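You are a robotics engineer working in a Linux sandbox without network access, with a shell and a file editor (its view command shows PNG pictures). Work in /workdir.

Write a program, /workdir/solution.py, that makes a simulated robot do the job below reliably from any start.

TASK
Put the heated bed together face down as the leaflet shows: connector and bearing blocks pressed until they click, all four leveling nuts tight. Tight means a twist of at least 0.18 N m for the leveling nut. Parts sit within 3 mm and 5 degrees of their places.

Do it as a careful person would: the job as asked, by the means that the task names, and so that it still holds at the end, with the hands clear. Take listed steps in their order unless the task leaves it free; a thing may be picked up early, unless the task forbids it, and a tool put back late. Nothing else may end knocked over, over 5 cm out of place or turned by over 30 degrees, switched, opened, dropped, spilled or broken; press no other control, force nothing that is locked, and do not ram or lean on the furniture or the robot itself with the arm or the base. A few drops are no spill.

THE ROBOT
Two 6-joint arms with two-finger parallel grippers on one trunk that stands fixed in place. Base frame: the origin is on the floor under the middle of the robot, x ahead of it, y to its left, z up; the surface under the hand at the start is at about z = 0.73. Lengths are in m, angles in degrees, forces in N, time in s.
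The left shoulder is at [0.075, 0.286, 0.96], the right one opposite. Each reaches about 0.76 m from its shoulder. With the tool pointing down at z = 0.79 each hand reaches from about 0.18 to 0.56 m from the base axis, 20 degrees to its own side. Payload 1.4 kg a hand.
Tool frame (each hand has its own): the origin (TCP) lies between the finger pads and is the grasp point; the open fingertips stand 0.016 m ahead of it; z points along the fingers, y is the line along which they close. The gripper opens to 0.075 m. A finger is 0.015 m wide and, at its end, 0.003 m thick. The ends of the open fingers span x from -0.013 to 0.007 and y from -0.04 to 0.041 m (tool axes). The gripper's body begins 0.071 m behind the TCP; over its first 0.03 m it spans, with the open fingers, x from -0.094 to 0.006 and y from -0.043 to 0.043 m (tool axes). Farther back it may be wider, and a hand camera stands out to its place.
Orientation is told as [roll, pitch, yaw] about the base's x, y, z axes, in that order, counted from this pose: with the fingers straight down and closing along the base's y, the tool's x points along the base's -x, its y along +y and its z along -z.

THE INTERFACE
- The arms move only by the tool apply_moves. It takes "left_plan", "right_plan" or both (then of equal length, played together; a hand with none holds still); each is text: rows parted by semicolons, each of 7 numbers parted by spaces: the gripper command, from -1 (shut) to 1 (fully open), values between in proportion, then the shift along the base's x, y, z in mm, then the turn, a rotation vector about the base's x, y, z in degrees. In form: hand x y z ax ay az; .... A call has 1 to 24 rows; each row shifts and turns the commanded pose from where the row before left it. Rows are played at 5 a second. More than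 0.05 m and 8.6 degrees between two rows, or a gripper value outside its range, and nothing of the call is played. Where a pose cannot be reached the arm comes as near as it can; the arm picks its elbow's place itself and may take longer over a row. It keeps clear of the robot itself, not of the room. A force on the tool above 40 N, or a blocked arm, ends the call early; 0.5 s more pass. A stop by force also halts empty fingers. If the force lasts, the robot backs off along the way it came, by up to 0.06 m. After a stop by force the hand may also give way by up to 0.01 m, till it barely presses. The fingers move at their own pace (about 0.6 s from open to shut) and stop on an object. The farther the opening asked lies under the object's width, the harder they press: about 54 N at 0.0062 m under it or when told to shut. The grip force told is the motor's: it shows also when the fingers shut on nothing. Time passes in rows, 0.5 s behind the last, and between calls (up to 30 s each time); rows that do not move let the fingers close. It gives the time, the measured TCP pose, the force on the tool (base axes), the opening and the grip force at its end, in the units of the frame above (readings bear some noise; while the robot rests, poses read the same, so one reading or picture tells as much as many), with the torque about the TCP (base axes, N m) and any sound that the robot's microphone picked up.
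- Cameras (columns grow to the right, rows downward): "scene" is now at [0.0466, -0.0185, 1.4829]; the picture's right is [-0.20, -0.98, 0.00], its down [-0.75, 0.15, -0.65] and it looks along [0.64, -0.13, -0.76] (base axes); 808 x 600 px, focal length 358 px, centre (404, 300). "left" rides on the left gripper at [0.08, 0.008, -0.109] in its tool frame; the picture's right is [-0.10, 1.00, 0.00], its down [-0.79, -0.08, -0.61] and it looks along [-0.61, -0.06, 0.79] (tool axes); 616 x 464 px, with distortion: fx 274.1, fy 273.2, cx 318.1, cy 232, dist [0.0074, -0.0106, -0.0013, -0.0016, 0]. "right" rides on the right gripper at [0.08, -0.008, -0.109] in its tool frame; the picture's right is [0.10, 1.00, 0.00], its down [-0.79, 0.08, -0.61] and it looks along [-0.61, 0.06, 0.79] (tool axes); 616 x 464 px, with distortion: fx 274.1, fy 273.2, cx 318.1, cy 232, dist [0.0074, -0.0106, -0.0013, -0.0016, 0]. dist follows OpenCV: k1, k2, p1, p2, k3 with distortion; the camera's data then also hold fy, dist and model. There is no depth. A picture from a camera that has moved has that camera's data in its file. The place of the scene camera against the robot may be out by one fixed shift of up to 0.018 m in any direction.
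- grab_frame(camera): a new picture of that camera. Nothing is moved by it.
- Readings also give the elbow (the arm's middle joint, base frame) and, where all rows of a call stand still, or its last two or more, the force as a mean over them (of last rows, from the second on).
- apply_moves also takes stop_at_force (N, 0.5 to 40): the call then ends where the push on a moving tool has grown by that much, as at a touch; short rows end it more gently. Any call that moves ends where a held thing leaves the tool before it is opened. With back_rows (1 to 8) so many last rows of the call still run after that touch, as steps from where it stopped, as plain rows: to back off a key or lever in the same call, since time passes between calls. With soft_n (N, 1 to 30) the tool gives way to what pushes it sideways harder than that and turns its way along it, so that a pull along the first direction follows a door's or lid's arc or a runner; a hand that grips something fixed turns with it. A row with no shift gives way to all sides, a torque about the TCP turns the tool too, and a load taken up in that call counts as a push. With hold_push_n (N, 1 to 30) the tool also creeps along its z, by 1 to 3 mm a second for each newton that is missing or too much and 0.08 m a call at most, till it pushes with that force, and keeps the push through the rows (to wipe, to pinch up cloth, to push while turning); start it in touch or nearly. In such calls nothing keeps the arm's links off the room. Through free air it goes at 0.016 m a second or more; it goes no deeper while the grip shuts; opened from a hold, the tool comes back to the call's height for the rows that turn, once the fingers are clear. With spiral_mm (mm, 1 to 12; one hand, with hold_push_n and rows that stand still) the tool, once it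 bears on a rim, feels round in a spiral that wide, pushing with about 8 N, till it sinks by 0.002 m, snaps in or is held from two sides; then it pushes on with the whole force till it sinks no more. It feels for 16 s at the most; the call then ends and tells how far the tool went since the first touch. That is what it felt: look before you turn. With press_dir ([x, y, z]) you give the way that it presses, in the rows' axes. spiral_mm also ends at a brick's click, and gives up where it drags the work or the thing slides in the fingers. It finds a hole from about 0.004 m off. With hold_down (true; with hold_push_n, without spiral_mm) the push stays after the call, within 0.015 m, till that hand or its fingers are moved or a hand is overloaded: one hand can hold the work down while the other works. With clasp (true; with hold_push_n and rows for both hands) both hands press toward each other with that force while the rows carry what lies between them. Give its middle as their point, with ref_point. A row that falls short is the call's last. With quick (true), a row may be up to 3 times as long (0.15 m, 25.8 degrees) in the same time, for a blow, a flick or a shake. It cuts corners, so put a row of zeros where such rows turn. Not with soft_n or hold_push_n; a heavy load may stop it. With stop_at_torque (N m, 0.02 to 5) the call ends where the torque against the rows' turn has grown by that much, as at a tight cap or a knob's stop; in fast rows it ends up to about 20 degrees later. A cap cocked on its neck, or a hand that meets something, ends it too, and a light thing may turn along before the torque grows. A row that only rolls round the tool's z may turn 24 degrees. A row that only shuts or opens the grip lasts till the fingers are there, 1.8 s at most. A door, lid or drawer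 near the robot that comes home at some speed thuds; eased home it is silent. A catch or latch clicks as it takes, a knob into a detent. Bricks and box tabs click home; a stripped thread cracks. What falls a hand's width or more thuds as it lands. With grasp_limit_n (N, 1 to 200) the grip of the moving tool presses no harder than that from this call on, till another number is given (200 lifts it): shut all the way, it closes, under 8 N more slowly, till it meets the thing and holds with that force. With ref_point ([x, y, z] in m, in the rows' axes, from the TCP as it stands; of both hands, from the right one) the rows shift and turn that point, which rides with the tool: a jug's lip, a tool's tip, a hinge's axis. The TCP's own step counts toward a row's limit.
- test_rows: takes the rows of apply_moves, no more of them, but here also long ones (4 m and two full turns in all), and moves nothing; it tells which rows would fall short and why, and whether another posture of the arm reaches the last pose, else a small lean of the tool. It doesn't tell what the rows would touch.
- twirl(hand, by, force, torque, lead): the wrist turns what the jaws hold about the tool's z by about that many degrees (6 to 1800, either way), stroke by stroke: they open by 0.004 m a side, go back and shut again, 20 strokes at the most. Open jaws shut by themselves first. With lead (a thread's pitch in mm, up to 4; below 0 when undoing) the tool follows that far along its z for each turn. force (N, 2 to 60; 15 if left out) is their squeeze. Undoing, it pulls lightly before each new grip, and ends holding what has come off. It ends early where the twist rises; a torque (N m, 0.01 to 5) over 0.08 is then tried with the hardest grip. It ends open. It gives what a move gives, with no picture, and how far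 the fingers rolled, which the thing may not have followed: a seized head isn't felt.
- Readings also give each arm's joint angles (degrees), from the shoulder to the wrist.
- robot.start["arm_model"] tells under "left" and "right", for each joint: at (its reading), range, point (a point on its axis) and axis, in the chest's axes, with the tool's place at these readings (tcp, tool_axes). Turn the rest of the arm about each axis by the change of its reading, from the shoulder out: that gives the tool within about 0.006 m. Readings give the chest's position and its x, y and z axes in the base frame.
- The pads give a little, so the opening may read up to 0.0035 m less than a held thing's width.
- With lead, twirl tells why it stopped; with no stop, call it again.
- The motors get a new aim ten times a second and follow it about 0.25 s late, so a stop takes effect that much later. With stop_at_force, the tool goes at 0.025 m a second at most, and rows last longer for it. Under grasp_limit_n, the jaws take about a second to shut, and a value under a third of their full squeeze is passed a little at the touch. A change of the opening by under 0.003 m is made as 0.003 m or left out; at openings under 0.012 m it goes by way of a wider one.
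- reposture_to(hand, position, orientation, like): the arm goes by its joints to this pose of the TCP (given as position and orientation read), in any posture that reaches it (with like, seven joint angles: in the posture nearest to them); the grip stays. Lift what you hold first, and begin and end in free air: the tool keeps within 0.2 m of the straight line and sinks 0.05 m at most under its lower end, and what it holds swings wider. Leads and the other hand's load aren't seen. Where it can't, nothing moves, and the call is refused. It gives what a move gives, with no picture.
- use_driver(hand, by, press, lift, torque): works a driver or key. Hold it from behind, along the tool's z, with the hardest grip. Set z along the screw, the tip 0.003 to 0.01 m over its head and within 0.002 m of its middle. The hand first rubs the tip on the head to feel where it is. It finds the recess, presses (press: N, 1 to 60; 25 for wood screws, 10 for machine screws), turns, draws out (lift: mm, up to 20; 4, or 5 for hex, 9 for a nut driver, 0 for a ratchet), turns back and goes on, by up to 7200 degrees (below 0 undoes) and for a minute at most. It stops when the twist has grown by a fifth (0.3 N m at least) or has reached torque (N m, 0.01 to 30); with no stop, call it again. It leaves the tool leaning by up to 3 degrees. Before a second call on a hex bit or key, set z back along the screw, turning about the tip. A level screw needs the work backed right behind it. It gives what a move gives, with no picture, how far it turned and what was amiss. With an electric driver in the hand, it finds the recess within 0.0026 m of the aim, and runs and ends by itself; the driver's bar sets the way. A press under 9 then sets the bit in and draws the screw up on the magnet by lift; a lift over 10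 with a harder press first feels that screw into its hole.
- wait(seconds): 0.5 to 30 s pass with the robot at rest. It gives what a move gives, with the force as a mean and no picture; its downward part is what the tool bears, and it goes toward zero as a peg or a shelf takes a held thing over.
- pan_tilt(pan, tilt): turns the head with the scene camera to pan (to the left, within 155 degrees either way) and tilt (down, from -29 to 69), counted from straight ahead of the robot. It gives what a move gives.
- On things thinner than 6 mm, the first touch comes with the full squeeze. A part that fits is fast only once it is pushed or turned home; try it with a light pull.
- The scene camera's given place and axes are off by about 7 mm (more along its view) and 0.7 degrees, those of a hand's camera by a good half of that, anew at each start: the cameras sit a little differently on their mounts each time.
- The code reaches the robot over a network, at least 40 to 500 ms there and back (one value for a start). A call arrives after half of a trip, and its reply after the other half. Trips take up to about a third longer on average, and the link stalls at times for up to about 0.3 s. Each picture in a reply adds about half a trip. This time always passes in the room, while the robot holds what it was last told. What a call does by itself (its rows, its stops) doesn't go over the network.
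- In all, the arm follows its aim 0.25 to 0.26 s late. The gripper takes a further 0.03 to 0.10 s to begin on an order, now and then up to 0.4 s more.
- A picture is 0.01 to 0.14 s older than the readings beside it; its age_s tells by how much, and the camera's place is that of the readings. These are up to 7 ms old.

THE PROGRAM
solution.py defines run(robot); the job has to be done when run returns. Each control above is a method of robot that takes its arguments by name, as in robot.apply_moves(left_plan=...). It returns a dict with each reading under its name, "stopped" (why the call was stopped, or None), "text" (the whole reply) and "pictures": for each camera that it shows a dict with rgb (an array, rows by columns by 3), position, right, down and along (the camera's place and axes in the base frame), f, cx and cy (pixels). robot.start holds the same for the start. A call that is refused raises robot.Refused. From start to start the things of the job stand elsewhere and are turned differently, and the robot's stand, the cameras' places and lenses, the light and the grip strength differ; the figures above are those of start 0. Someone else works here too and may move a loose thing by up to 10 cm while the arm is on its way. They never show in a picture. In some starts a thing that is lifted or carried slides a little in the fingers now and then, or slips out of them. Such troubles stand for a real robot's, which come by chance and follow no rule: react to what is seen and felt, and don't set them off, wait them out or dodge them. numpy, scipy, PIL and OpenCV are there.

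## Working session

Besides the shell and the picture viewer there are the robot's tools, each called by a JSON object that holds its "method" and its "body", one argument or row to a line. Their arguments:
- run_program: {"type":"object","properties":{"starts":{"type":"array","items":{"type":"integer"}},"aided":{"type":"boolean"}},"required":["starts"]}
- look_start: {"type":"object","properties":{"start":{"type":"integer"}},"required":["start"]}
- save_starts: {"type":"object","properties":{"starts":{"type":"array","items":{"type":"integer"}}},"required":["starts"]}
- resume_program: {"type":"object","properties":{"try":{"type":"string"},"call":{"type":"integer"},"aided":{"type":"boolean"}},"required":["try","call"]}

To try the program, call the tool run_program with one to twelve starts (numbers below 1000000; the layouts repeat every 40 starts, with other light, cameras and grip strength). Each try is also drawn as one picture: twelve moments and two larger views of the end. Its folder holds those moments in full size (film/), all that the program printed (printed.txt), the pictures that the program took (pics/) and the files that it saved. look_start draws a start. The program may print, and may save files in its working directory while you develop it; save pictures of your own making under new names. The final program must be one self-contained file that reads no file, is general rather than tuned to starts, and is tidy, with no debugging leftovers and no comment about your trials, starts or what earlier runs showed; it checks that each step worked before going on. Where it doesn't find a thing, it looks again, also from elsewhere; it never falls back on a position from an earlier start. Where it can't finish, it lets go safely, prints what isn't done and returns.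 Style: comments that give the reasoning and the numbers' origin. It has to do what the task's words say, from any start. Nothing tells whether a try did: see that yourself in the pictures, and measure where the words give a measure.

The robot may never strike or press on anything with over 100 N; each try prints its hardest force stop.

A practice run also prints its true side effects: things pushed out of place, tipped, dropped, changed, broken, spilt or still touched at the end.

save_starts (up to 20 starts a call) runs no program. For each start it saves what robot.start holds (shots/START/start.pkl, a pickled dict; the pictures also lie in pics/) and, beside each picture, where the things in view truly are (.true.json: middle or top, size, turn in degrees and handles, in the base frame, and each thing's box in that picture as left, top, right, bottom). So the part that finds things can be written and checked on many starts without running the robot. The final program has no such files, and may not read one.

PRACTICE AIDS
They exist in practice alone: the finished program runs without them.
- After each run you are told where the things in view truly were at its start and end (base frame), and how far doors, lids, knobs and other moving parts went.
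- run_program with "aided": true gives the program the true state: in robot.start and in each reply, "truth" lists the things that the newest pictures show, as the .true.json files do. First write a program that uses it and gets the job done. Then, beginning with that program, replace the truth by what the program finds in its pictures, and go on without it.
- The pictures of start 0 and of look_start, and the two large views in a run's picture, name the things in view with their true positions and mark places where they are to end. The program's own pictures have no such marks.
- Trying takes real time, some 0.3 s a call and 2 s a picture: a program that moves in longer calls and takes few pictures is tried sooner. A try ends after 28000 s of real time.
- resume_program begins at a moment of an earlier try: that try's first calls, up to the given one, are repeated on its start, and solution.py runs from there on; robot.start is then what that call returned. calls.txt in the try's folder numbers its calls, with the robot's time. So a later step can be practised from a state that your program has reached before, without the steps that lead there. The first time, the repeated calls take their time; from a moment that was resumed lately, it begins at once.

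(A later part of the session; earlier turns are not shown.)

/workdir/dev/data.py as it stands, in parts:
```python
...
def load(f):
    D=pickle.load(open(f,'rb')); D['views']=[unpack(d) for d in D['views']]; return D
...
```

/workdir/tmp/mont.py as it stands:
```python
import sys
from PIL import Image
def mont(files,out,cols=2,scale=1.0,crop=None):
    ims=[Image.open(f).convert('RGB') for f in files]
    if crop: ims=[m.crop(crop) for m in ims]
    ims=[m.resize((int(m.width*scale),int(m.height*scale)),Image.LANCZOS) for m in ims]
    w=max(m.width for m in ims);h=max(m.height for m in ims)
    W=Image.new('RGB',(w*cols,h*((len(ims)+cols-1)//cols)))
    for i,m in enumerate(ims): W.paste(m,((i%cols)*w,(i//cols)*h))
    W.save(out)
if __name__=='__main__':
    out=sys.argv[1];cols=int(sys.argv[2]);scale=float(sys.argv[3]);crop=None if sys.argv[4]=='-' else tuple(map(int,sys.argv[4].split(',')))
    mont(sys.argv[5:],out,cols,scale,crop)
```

{"method": "resume_program", "body": {
  "try": "027_start39",
  "call": 209,
  "aided": true
}}

```text
start 39: the program ran to its end; ended at 400 s after 5 calls; force stops 0; side effects: none; picture: runs/028_start39/film.png
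truly, at the start (base frame, m): heated bed plate middle [0.457, -0.009, 0.76], turned -89.0 degrees; strain relief middle [0.355, 0.16, 0.748], turned -6.0 degrees; tall bed spacer middle [0.403, 0.33, 0.751], turned 87.0 degrees; tall bed spacer middle [0.331, 0.04, 0.751], turned -177.0 degrees; short bed spacer middle [0.245, 0.18, 0.736], turned 87.0 degrees; tall bed spacer middle [0.412, 0.114, 0.751], turned -149.0 degrees; bed carriage middle [0.5, 0.207, 0.756], turned -89.0 degrees; heater connector middle [0.383, 0.242, 0.748], turned -154.0 degrees; linear bearing block middle [0.334, -0.076, 0.754], turned 92.0 degrees; linear bearing block middle [0.383, -0.302, 0.754], turned 15.0 degrees; leveling nut middle [0.402, -0.132, 0.748], turned 158.0 degrees; leveling nut middle [0.31, -0.32, 0.748], turned 162.0 degrees; leveling nut middle [0.288, -0.143, 0.746], turned -150.0 degrees; leveling nut middle [0.539, -0.308, 0.748], turned -41.0 degrees; green work board middle [0.442, -0.009, 0.74], turned -89.0 degrees
truly, at the end (base frame, m): heated bed plate middle [0.432, -0.024, 0.76], turned -97.0 degrees; strain relief middle [0.507, 0.01, 0.755], turned -99.0 degrees; tall bed spacer middle [0.403, 0.33, 0.751], turned 87.0 degrees; bed carriage middle [0.5, 0.207, 0.756], turned -89.0 degrees; heater connector middle [0.344, -0.2, 0.752], turned 28.0 degrees; linear bearing block middle [0.444, -0.224, 0.754], turned 122.0 degrees; linear bearing block middle [0.383, -0.302, 0.754], turned 15.0 degrees; leveling nut middle [0.402, -0.132, 0.748], turned 158.0 degrees; leveling nut middle [0.31, -0.319, 0.748], turned 162.0 degrees; leveling nut middle [0.288, -0.143, 0.746], turned -150.0 degrees; leveling nut middle [0.539, -0.308, 0.748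], turned -41.0 degrees; green work board middle [0.442, -0.009, 0.74], turned -89.0 degrees; heated bed leaflet middle [0.735, -0.084, 0.863], turned -90.0 degrees; gearbox leaflet middle [0.559, -0.36, 0.502], turned -90.0 degrees
left [('heater connector', [0.344, -0.2, 0.752], 0, 28.0)]
right [('heater connector', [0.344, -0.2, 0.752], 0, 28.0)]
scene [('heater connector', [0.344, -0.2, 0.752], 0, 28.0)]
time: 399.9
left_position: [0.3397, -0.1973, 0.7747]
left_orientation: [1.3, -49.0, -64.0]
left_force: [0.0, -0.2, -0.2]
left_mean force: [0.19, -0.85, 0.04]
left_wrist_torque: [0.01, -0.02, 0.0]
left_opening: 0.0462
left_grip_force: 0.1
left_joint angles: [60.4, 50.7, 0.0, 92.9, -12.7, 88.6, -2.4]
left_elbow: [0.171, 0.105, 1.127]
right_position: [0.2841, -0.4285, 0.9619]
right_orientation: [-1.7, 3.9, -10.4]
right_force: [0.8, 0.3, 0.8]
right_mean force: [0.46, -0.13, 0.03]
right_wrist_torque: [-0.04, -0.02, -0.01]
right_opening: 0.0546
right_grip_force: 0.0
right_joint angles: [-25.5, 9.3, 0.0, 99.5, 74.6, 92.7, -15.1]
right_elbow: [0.117, -0.3269, 1.221]
chest position: [0.0, -0.0, 0.9598]
chest axes: [[1.0, 0.0, 0.0], [0.0, 1.0, 0.0], [0.0, 0.0, 1.0]]
head pan, tilt: [0.1, 60.1]
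left [('heater connector', [0.344, -0.2, 0.752], 0, 28.0)]
```

{"method": "resume_program", "body": {
  "try": "027_start39",
  "call": 210,
  "aided": true
}}

```text
start 39: the program ran to its end; ended at 402 s after 5 calls; force stops 0; side effects: none; picture: runs/029_start39/film.png
truly, at the start (base frame, m): heated bed plate middle [0.457, -0.009, 0.76], turned -89.0 degrees; strain relief middle [0.355, 0.16, 0.748], turned -6.0 degrees; tall bed spacer middle [0.403, 0.33, 0.751], turned 87.0 degrees; tall bed spacer middle [0.331, 0.04, 0.751], turned -177.0 degrees; short bed spacer middle [0.245, 0.18, 0.736], turned 87.0 degrees; tall bed spacer middle [0.412, 0.114, 0.751], turned -149.0 degrees; bed carriage middle [0.5, 0.207, 0.756], turned -89.0 degrees; heater connector middle [0.383, 0.242, 0.748], turned -154.0 degrees; linear bearing block middle [0.334, -0.076, 0.754], turned 92.0 degrees; linear bearing block middle [0.383, -0.302, 0.754], turned 15.0 degrees; leveling nut middle [0.402, -0.132, 0.748], turned 158.0 degrees; leveling nut middle [0.31, -0.32, 0.748], turned 162.0 degrees; leveling nut middle [0.288, -0.143, 0.746], turned -150.0 degrees; leveling nut middle [0.539, -0.308, 0.748], turned -41.0 degrees; green work board middle [0.442, -0.009, 0.74], turned -89.0 degrees
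truly, at the end (base frame, m): heated bed plate middle [0.432, -0.024, 0.76], turned -97.0 degrees; strain relief middle [0.507, 0.01, 0.755], turned -99.0 degrees; bed carriage middle [0.5, 0.207, 0.756], turned -89.0 degrees; heater connector middle [0.344, -0.2, 0.752], turned 28.0 degrees; linear bearing block middle [0.444, -0.224, 0.754], turned 122.0 degrees; linear bearing block middle [0.383, -0.302, 0.754], turned 15.0 degrees; leveling nut middle [0.402, -0.132, 0.748], turned 158.0 degrees; leveling nut middle [0.31, -0.319, 0.748], turned 162.0 degrees; leveling nut middle [0.288, -0.143, 0.746], turned -150.0 degrees; leveling nut middle [0.539, -0.308, 0.748], turned -41.0 degrees; green work board middle [0.442, -0.009, 0.74], turned -89.0 degrees; heated bed leaflet middle [0.735, -0.084, 0.863], turned -90.0 degrees; gearbox leaflet middle [0.559, -0.36, 0.502], turned -90.0 degrees
left [('heater connector', [0.344, -0.2, 0.752], 0, 28.0)]
right [('heater connector', [0.344, -0.2, 0.752], 0, 28.0)]
scene [('heater connector', [0.344, -0.2, 0.752], 0, 28.0)]
time: 401.7
left_position: [0.3397, -0.1953, 0.8056]
left_orientation: [1.3, -48.9, -64.0]
left_force: [-0.1, 0.3, -1.4]
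left_mean force: [0.08, -0.2, -1.37]
left_wrist_torque: [-0.07, -0.01, 0.03]
left_opening: 0.0462
left_grip_force: 0.0
left_joint angles: [60.3, 46.3, 0.0, 92.8, -7.9, 88.5, -2.4]
left_elbow: [0.165, 0.1169, 1.1422]
right_position: [0.284, -0.4284, 0.9618]
right_orientation: [-1.7, 3.9, -10.4]
right_force: [1.3, -0.3, -0.7]
right_mean force: [0.67, -0.06, -0.04]
right_wrist_torque: [-0.04, -0.02, -0.03]
right_opening: 0.0546
right_grip_force: 0.0
right_joint angles: [-25.5, 9.3, 0.0, 99.5, 74.6, 92.7, -15.1]
right_elbow: [0.117, -0.3271, 1.221]
chest position: [0.0, -0.0, 0.9598]
chest axes: [[1.0, 0.0, 0.0], [0.0, 1.0, 0.0], [0.0, 0.0, 1.0]]
head pan, tilt: [0.1, 60.1]
left [('heater connector', [0.344, -0.2, 0.752], 0, 28.0)]
```

{"method": "resume_program", "body": {
  "try": "027_start39",
  "call": 212,
  "aided": true
}}

```text
start 39: the program ran to its end; ended at 408 s after 5 calls; force stops 0; side effects: none; picture: runs/030_start39/film.png
truly, at the start (base frame, m): heated bed plate middle [0.457, -0.009, 0.76], turned -89.0 degrees; strain relief middle [0.355, 0.16, 0.748], turned -6.0 degrees; tall bed spacer middle [0.403, 0.33, 0.751], turned 87.0 degrees; tall bed spacer middle [0.331, 0.04, 0.751], turned -177.0 degrees; short bed spacer middle [0.245, 0.18, 0.736], turned 87.0 degrees; tall bed spacer middle [0.412, 0.114, 0.751], turned -149.0 degrees; bed carriage middle [0.5, 0.207, 0.756], turned -89.0 degrees; heater connector middle [0.383, 0.242, 0.748], turned -154.0 degrees; linear bearing block middle [0.334, -0.076, 0.754], turned 92.0 degrees; linear bearing block middle [0.383, -0.302, 0.754], turned 15.0 degrees; leveling nut middle [0.402, -0.132, 0.748], turned 158.0 degrees; leveling nut middle [0.31, -0.32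, 0.748], turned 162.0 degrees; leveling nut middle [0.288, -0.143, 0.746], turned -150.0 degrees; leveling nut middle [0.539, -0.308, 0.748], turned -41.0 degrees; green work board middle [0.442, -0.009, 0.74], turned -89.0 degrees
truly, at the end (base frame, m): heated bed plate middle [0.432, -0.024, 0.76], turned -97.0 degrees; strain relief middle [0.507, 0.01, 0.755], turned -99.0 degrees; tall bed spacer middle [0.403, 0.33, 0.751], turned 87.0 degrees; tall bed spacer middle [0.331, 0.04, 0.751], turned -177.0 degrees; short bed spacer middle [0.245, 0.18, 0.736], turned 87.0 degrees; tall bed spacer middle [0.412, 0.114, 0.751], turned -149.0 degrees; bed carriage middle [0.5, 0.207, 0.756], turned -89.0 degrees; heater connector middle [0.344, -0.2, 0.752], turned 28.0 degrees; linear bearing block middle [0.444, -0.224, 0.754], turned 122.0 degrees; linear bearing block middle [0.383, -0.302, 0.754], turned 15.0 degrees; leveling nut middle [0.402, -0.132, 0.748], turned 158.0 degrees; leveling nut middle [0.31, -0.319, 0.748], turned 162.0 degrees; leveling nut middle [0.288, -0.143, 0.746], turned -150.0 degrees; leveling nut middle [0.539, -0.308, 0.748], turned -41.0 degrees; orange cloth middle [0.428, 0.516, 0.748], its own corners [[0.534, 0.539, 0.731], [0.427, 0.546, 0.731], [0.362, 0.446, 0.744], [0.47, 0.571, 0.732]], 25% lying open; red parts tray middle [0.48, 0.74, 0.873], turned -90.0 degrees
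left [('heater connector', [0.344, -0.2, 0.752], 0, 28.0)]
right [('heater connector', [0.344, -0.2, 0.752], 0, 28.0)]
scene [('heater connector', [0.344, -0.2, 0.752], 0, 28.0)]
time: 408.3
left_position: [0.2879, 0.4306, 0.9629]
left_orientation: [0.3, -0.3, 12.4]
left_force: [1.2, 1.0, 1.2]
left_mean force: [2.14, 0.85, 0.68]
left_wrist_torque: [-0.03, -0.01, 0.04]
left_opening: 0.0462
left_grip_force: 0.0
left_joint angles: [-27.2, 6.9, 0.0, 101.1, 71.7, 90.2, -14.8]
left_elbow: [0.106, 0.324, 1.222]
right_position: [0.284, -0.4284, 0.9619]
right_orientation: [-1.7, 3.9, -10.4]
right_force: [0.0, -0.5, -0.5]
right_mean force: [0.61, -0.08, 0.12]
right_wrist_torque: [-0.05, 0.0, 0.0]
right_opening: 0.0546
right_grip_force: 0.1
right_joint angles: [-25.5, 9.3, 0.0, 99.5, 74.6, 92.7, -15.1]
right_elbow: [0.116, -0.3269, 1.221]
chest position: [0.0, -0.0, 0.9598]
chest axes: [[1.0, 0.0, 0.0], [0.0, 1.0, 0.0], [0.0, 0.0, 1.0]]
head pan, tilt: [0.1, 60.1]
left [('heater connector', [0.344, -0.2, 0.752], 0, 28.0)]
```

```bash
cd /workdir; cat tmp/rl.py; cat tmp/t50.py | head -60; for r in 8 21 39 33 4 28; do echo == $r; grep -A1 "slid?" runs/027_start$r/log.txt | grep -v "^--" | cut -c1-170 | paste - - | awk '{ if ($3>$2+0.13) print }' | cut -c1-260; done
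```

```text
"""loading of runs: views with poses"""
import sys,glob,json,pickle,os
sys.path.insert(0,'/workdir/dev')
src=''.join(open(f).read() for f in sorted(glob.glob('/workdir/src/*.py')))
exec(''.join(l for l in src.splitlines(True) if not l.rstrip().endswith('#D'))); exec(open('/workdir/dev/tools.py').read())
def P(*a,file='log'):
    if file=='log': print(*[round(float(x),2) if isinstance(x,(float,np.floating)) else x for x in a])
def pic_files(run):
    calls=[int(l.split()[0]) for l in open(f'/workdir/runs/{run}/calls.txt') if 'grab_frame' in l]
    fs=sorted(glob.glob(f'/workdir/runs/{run}/pics/*.png'),key=lambda f:int(os.path.basename(f).split('_')[0])); fs=[f for f in fs if not os.path.basename(f).startswith('000')]
    return dict(zip(calls[-len(fs):],fs))
def read_view(f):
    p=json.load(open(f[:-4]+'.json')); p['rgb']=cv2.imread(f)[...,::-1].copy(); return View(p)
def looks(run,lo=0,hi=99999):
    fs=pic_files(run); f=open(f'/workdir/runs/{run}/looks.pkl','rb')
    while True:
        try: n,name,kind,T,vp,tool,op,side=pickle.load(f)
        except EOFError: return
        if lo<=n<=hi and n in fs:
            v=read_view(fs[n]); v.pose,v.tool,v.opening,v.call,v.name,v.kind,v.T=vp,tool,op,n,name,named()[kind],T
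            for s in (1,-1): v.cover(apply(tool,finger(op,s)*MM),3)
            yield v
exec(open('/workdir/tmp/rl.py').read())
np.set_printoptions(precision=1,suppress=True)
for run in ['027_start%d'%s for s in (8,39,33,4,21)]:
    tr={}
    for l in open(f'/workdir/runs/{run}/log.txt'):
        m=re.match(r'   look (\S+) (\S+) (S?) ?moved .*#(\d+) TRUE-mine \[(.*)\] tilt (\d+) yaw (\S+)',l)
        if m: tr[int(m[4])]=(m[2],m[3],np.array(m[5].split(),float),int(m[6]),float(m[7]))
    f=open(f'/workdir/runs/{run}/looks.pkl','rb'); seqs=[]; last=None
    st=restore(None,glob.glob(f'/workdir/runs/{run}/c07*.pkl')[0])
    while True:
        try: n,name,kind,T,vp,tool,op,side=pickle.load(f)
        except EOFError: break
        if name.startswith('take'): last=None
        if n not in tr or not named()[kind].period or name[0] not in '0123456789': continue
        if last is None: seqs.append([kind,n,side,op,[]]); last=1
        on,S,d,tilt,yaw=tr[n]
        if on in('0','None') or tilt>20: continue
        arm=st.arms[side]; tl=vp@inverse(arm.mount@moved(np.eye(4),arm.errors[MOUNT]))
        y=tl[:3,1]; ax=max((s*T[:3,i] for i in (0,1) for s in (1,-1)),key=lambda a:a@y)
        R=turn_onto(ax,y); Ta=turned(T,R,T[:3,3])
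        dy=deg((heading(Ta)-heading(T)+np.pi)%(2*np.pi)-np.pi)
        seqs[-1][4].append((yaw,yaw-dy,deg(rotvec(R))@unit(np.cross(y,UP)),(inverse(tl)@T@pose(p=named()[kind].shape.centre))[1,3]*1e3))
    for kind,n,side,op,a in seqs:
        if len(a)>1: print(run,kind,n,side,round(op*1e3),len(a),'yaw err: picture, pads | lean diff | y off',np.mean(a,0))
== 8
   slid? 0.59 0.78 [-0.3  0.4 -1.   2.8  2.9 -0. ]	   look 0.78 137  moved [-0.5  0.1 -1.   0.1  4.  -0. ] #326 TRUE-mine [ 0.1 -0.   0.7] tilt 0 yaw -0
== 21
== 39
   slid? 0.51 0.68 [  5.4  -3.3  -7.2 -12.3 -28.6   0.9]	   look 0.68 120  moved [  6.2  -0.7  -7.2  -0.4 -31.2  -0.1] #416 TRUE-mine [0. 3. 9.] tilt 2 yaw -0
== 33
   slid? 0.51 0.66 [-0.9 -0.1 -1.4 -4.1  5.4 -0. ]	   look 0.66 141  moved [-0.9  0.4 -1.4 -0.6  6.7  0. ] #263 TRUE-mine [0.8 1.  0.6] tilt 1 yaw 0
   slid? 0.38 0.65 [ 4.5  0.8 -5.7 -3.1 19.  -0.2]	   look 0.65 0  moved [ 4.6  0.5 -5.9 -0.5 19.1  0.3] #444 TRUE-mine [-2.6  2.7  5.6] tilt 0 yaw -0
   slid? 0.2 0.46 [  0.2  -3.4  -4.8 -14.2  -1.    0.2]	   look 0.46 116  moved [-3.4 -0.1 -4.8 -0.6 14.2  0.1] #475 TRUE-mine [1.  1.9 4.1] tilt 1 yaw 0
   slid? 0.54 0.75 [-3.  -0.4  0.3 -0.3 12.8 -0.1]	   look 0.75 132  moved [-3.1 -0.3  0.2 -0.  12.8 -0. ] #545 TRUE-mine [0.1 0.4 0.4] tilt 4 yaw 0
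   slid? 0.21 0.52 [-6.4 -0.3 -6.7 -0.5 27.3 -0.3]	   look 0.52 130  moved [-6.4 -0.  -6.7  0.2 27.3  0.1] #554 TRUE-mine [0.9 1.2 8.2] tilt 9 yaw 1
   slid? 0.15 0.55 [-5.  -0.  10.4 -1.2 26.   1. ]	   look 0.55 127  moved [-5.  -0.1 10.4 -0.5 26.   1.5] #559 TRUE-mine [0.7 1.  1.7] tilt 12 yaw -0
   slid? 0.3 0.66 [  2.6   0.1 -12.    0.1 -14.8   0.1]	   look 0.66 119 S moved [  2.6  -0.1 -12.   -0.1 -14.8   0.2] #563 TRUE-mine [ 0.9  0.3 11. ] tilt 12 yaw -2
   slid? 0.53 0.72 [-1.3  0.1 -3.1 -0.2  7.1  0.2]	   look 0.72 98 S moved [-1.4  0.4 -3.1 -0.   7.2  0.2] #568 TRUE-mine [ 0.7  0.1 16.5] tilt 12 yaw -2
== 4
   slid? 0.55 0.78 [-0.1  0.7 -0.1  3.7  0.1 -0.1]	   look 0.78 41  moved [-0.7  0.1 -0.1  0.8  3.6 -0.2] #571 TRUE-mine [0.3 1.5 1.3] tilt 11 yaw -0
== 28grep: runs/027_start28/log.txt: No such file or directory
```

```bash
cd /workdir; cat tmp/sh.py; cat > tmp/t60.py <<'E'
import cv2,glob,numpy as np
ims=[]
for run,ns in (('027_start39',(413,416)),('027_start33',(441,444,472,475,542,545,551,554,559,563,568,573))):
    fs=sorted(glob.glob(f'/workdir/runs/{run}/s/*.jpg'))
    for n in ns:
        f=min(fs,key=lambda f:abs(int(f.split('/')[-1][:4])-n)); ims.append(cv2.imread(f))
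while len(ims)%5: ims.append(ims[0]*0)
cv2.imwrite('/workdir/tmp/m.jpg',np.vstack([np.hstack(ims[i:i+5]) for i in range(0,len(ims),5)]))
E
python3 tmp/t60.py; grep -n "=====\|#44[0-9] \|#47[0-9] \|#5[4-7][0-9] " runs/027_start33/log.txt | cut -c1-200 | sed -n 1,60p
```

```text
"""sh.py run lo hi [step] [cols]: montage of the shots with call numbers in lo..hi"""
import sys,glob,os,subprocess
r,lo,hi=sys.argv[1],int(sys.argv[2]),int(sys.argv[3]); st=int(sys.argv[4]) if len(sys.argv)>4 else 1
fs=[f for f in sorted(glob.glob(f'/workdir/runs/{r}/s/*.jpg')) if lo<=int(os.path.basename(f)[:4])<=hi][::st][:30]
subprocess.run(['python3','/workdir/tmp/mont.py','/workdir/tmp/m.jpg',sys.argv[5] if len(sys.argv)>5 else '6','1','-']+fs)
23:===== aside tall spacer 2.35 left [282.5  17.5 730. ]
36:===== 336.3 strain relief final cost 2.75 left from [400.6 190.4 747.7] 0.13 to [380.1  49.  748. ] 0.0 tilts 12.13 12.0 [22.  25.4 19.2] 16.9 [-35.  40.  99.  31. -10. -50.]
56:===== 404.5 connector  cost 8.16 left from [360.6 102.6 747.1] 90.32 to [402.5 329.  742.5] 6.0 tilts 42.32 42.0 [ -0.  -12.5  23. ] 18.0 [ 29.  55.  95.  51. -35.  57.]
64:===== 454.3 connector final cost 1.7 left from [403.8 328.2 752.4] 0.36 to [439.6  53.2 746. ] 0.0 tilts 0.36 0.0 [ 0.   0.  26.5] 18.0 [-38.  55.  70.  52.  -0. -48.]
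90:===== 523.9 short spacer final cost 1.44 left from [466.7 322.3 748.1] 0.22 to [379.1  48.6 753. ] 0.0 tilts 12.22 12.0 [-2.4  0.  18.7] 16.0 [-39.  40.  99.  35.  11.  73.]
114:===== 574.4 tall spacer final cost 1.28 left from [524.6 123.9 750.8] 0.49 to [489.6  52.  748. ] 0.0 tilts 18.47 18.0 [-2.8  0.  20.6] 16.0 [-31.  52.  78.  30.   1.   6.]
131:===== 352.2 tall spacer final cost 1.24 right from [282.2  17.8 738.2] 0.06 to [493.5 -57.4 748. ] 0.0 tilts 17.94 18.0 [-2.8  0.  20.6] 16.0 [28. 54. 75. 35.  2.  4.]
146:===== 623.6 tall spacer final cost 1.22 left from [363.8 279.6 750.6] 0.41 to [383.4 -60.4 748. ] 0.0 tilts 18.39 18.0 [-2.8  0.  20.6] 16.0 [-49.  49.  82.  28.   1.   9.]
164:===== 719.3 carriage final cost 1.07 left from [551.6 219.3 755.3] 0.12 to [436.5  -5.1 766. ] 0.0 tilts 11.9 12.0 [-1.9  0.  11.8] 44.0 [-40.  54.  70.  44.   7.  44.]
177:===== 679.0 bearing block final cost 1.09 right from [ 371.  -164.9  754.2] 0.66 to [414.6  -5.7 768. ] 0.0 tilts 11.34 12.0 [-0.  -1.9 22.8] 26.0 [39. 51. 76. 49. 11. 53.]
195:===== 817.9 bearing block  cost 12.41 right from [ 627.  -311.3  755.1] 179.76 to [ 522.5 -304.9  760.5] 96.0 tilts 42.24 42.0 [0.  6.  7.3] 26.0 [-17.  75.  53.  69.  41. -66.]
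200:   look 0.65 0  moved [ 4.6  0.5 -5.9 -0.5 19.1  0.3] #444 TRUE-mine [-2.6  2.7  5.6] tilt 0 yaw -0
201:   look 0.48 0  moved [0. 0. 0. 0. 0. 0.] #448 TRUE-mine [ 1.9 -2.7  3. ] tilt 85 yaw 1
204:===== 863.7 bearing block final cost 5.75 right from [ 519.8 -300.2  758.8] 90.59 to [457.4  -3.2 768. ] 0.0 tilts 42.59 48.0 [-0.  -6.7 20. ] 26.0 [25. 47. 93. 19. 44. 58.]
209:   look 0.23 0  moved [-0.  -0.2  0.1 -0.1  0.2  0.2] #470 TRUE-mine [ 1.   2.6 -0.7] tilt 90 yaw 0
211:   look 0.46 116  moved [-3.4 -0.1 -4.8 -0.6 14.2  0.1] #475 TRUE-mine [1.  1.9 4.1] tilt 1 yaw 0
213:   look 0.41 0  moved [0. 0. 0. 0. 0. 0.] #479 TRUE-mine [ 1.8  2.3 -1.7] tilt 90 yaw 0
220:===== 977.6 bearing block  cost 5.93 right from [ 519.7 -302.7  761.4] 91.21 to [382.5 157.5 742. ] 0.0 tilts 43.21 48.0 [-0.  -4.5 18. ] 26.0 [ 53.  51.  97. -13.   6.   6.]
228:===== 1032.6 bearing block final cost 1.29 left from [382.8 156.8 754.2] 0.48 to [457.   -4.3 768. ] 0.0 tilts 18.17 18.0 [-2.8  0.  22.6] 32.0 [-39.  52.  71.  40.  11.  42.]
232:   look 0.46 123  moved [ 0.6  0.1  0.6  0.2 -2.4  2.9] #541 TRUE-mine [-0.8 -0.4 -0.5] tilt 0 yaw 1
234:   look 0.75 132  moved [-3.1 -0.3  0.2 -0.  12.8 -0. ] #545 TRUE-mine [0.1 0.4 0.4] tilt 4 yaw 0
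236:   look 0.25 129  moved [0. 0. 0. 0. 0. 0.] #551 TRUE-mine [-0.3  0.4  0.4] tilt 9 yaw 0
238:   look 0.52 130  moved [-6.4 -0.  -6.7  0.2 27.3  0.1] #554 TRUE-mine [0.9 1.2 8.2] tilt 9 yaw 1
240:   look 0.55 127  moved [-5.  -0.1 10.4 -0.5 26.   1.5] #559 TRUE-mine [0.7 1.  1.7] tilt 12 yaw -0
243:   look 0.66 119 S moved [  2.6  -0.1 -12.   -0.1 -14.8   0.2] #563 TRUE-mine [ 0.9  0.3 11. ] tilt 12 yaw -2
249:TEXT #567 1091.4 apply_moves ['stopped in row 3 (left hand): the arm was blocked; the commanded pose is now the measured one']
252:   look 0.72 98 S moved [-1.4  0.4 -3.1 -0.   7.2  0.2] #568 TRUE-mine [ 0.7  0.1 16.5] tilt 12 yaw -2
254:   look 0.34 140  moved [0. 0. 0. 0. 0. 0.] #571 TRUE-mine [-0.9 -0.8 17. ] tilt 10 yaw -3
257:   look 0.23 129  moved [0. 0. 0. 0. 0. 0.] #574 TRUE-mine [ 1.7 -1.7 16.8] tilt 1 yaw -1
264:===== 1167.4 bearing block final cost 1.42 left from [382.  156.3 753.6] 0.47 to [457.3  -4.2 768. ] 0.0 tilts 18.27 18.0 [-0.  -2.8 22.6] 26.0 [-37.  53.  69.  44. -14. -47.]
288:===== 1252.7 leveling nut final cost 1.5 left from [312.1 -60.4 735. ] 0.31 to [378.8  47.6 773. ] 0.0 tilts 6.16 6.0 [-1.2  0.  19.1] 38.0 [-40.  42.  91.  40.  -1.  -1.]
342:===== 1181.6 leveling nut final cost 1.86 right from [ 508.7 -184.3  748.1] 0.27 to [488.8  51.1 773. ] 0.0 tilts 24.07 24.0 [-4.7  0.  20. ] 38.0 [39. 61. 57. 40. -2. -6.]
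400:===== 1695.7 leveling nut final cost 1.36 right from [ 413.9 -248.7  747.7] 0.2 to [489.9 -61.2 773. ] 0.0 tilts 11.9 12.0 [-2.4  0.  18.9] 38.0 [28. 58. 62. 50.  2.  3.]
464:===== 2525.2 leveling nut final cost 1.14 right from [ 434.2 -315.6  749. ] 0.26 to [387.  -63.7 773. ] 0.0 tilts 17.93 18.0 [-3.6  0.  18.6] 38.0 [ 35.  34. 107.  24.   0.  -2.]
```

View /workdir/tmp/m.jpg

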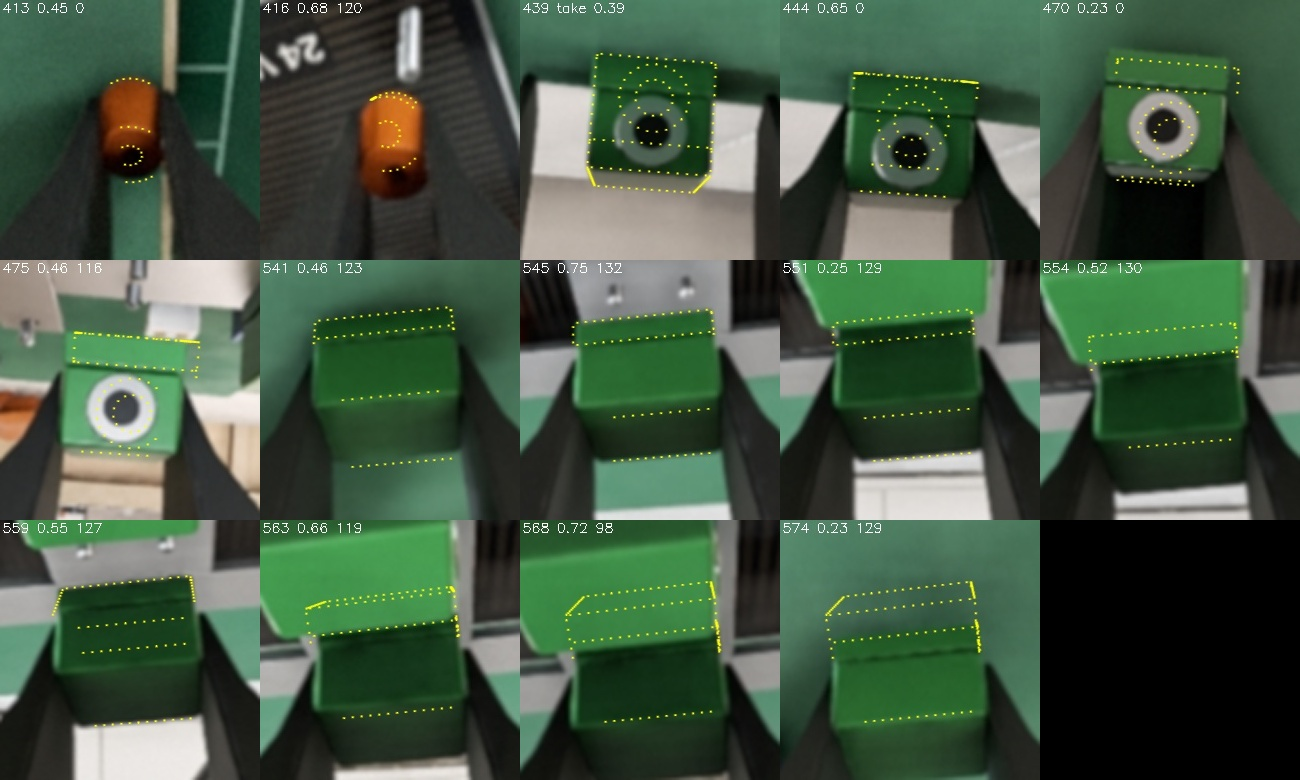

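```bash
cd /workdir; cat tmp/ed.py; ls runs | tr '\n' ' '; for r in runs/*; do [ -f $r/looks.pkl ] && echo $r $(grep -c "^   look" $r/log.txt); done; python3 - <<'E'
import json,glob,collections
c=collections.Counter()
for n in range(40):
    f=glob.glob(f'/workdir/shots/{n}/pics/*scene*.true.json')
    if not f: f=glob.glob(f'/workdir/shots/{n}/**/*scene*.true.json',recursive=True)
    d=json.load(open(f[0]))
    for t in (d if isinstance(d,list) else d.get('things',d.get('truth'))):
        if 'tilt' in t and any(k in t['name'] for k in('relief','spacer','conn','carriage','block','nut')): c[t['name'],int(round(t['tilt']/15)*15)]+=1
for k in sorted(c): print(k,c[k])
E
```

```text
def sub(f,a,b,n=1):
    f='/workdir/'+f; s=open(f).read(); assert s.count(a)>=1,(f,a); assert n==0 or s.count(a)==n,(f,a,s.count(a)); open(f,'w').write(s.replace(a,b))
def cut(f,a,b,new):
    f='/workdir/'+f; s=open(f).read(); assert s.count(a)==1,(f,a,s.count(a)); i=s.index(a); j=s.index(b,i+1) if b else len(s); open(f,'w').write(s[:i]+new+s[j:])
003_start3 004_start8 005_start8 006_start10 006_start28 006_start39 007_start28 008_start28 008_start39 009_start0 009_start11 009_start15 009_start16 009_start19 009_start24 009_start27 009_start9 010_start24 010_start28 011_start28 012_start28 013_start28 013_start39 014_start39 015_start39 016_start28 016_start39 016_start8 017_start28 017_start39 017_start8 018_start28 018_start39 018_start8 019_start28 019_start30 019_start39 019_start8 020_start30 021_start30 022_start30 023_start1 023_start10 024_start21 024_start33 024_start39 024_start8 025_start21 025_start33 025_start39 025_start8 026_start8 027_start21 027_start28 027_start33 027_start39 027_start4 027_start8 028_start39 029_start39 030_start39 runs/019_start28 0
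runs/019_start30 0
runs/019_start39 0
runs/019_start8 0
runs/020_start30 0
runs/021_start30 0
runs/022_start30 0
runs/024_start21 0
runs/024_start33 2
runs/024_start39 2
runs/024_start8 0
runs/025_start21 16
runs/025_start33 97
runs/025_start39 125
runs/025_start8 113
runs/026_start8 53
runs/027_start21 109
runs/027_start33 106
runs/027_start39 91
runs/027_start4 119
runs/027_start8 165
('bed carriage', 0) 40
('heater connector', 90) 40
('leveling nut', 0) 144
('leveling nut', 15) 2
('leveling nut', 30) 4
('leveling nut', 45) 9
('linear bearing block', 0) 72
('linear bearing block', 30) 3
('linear bearing block', 90) 3
('short bed spacer', 0) 40
('strain relief', 0) 34
('strain relief', 15) 4
('strain relief', 30) 2
('tall bed spacer', 0) 109
('tall bed spacer', 90) 11
```

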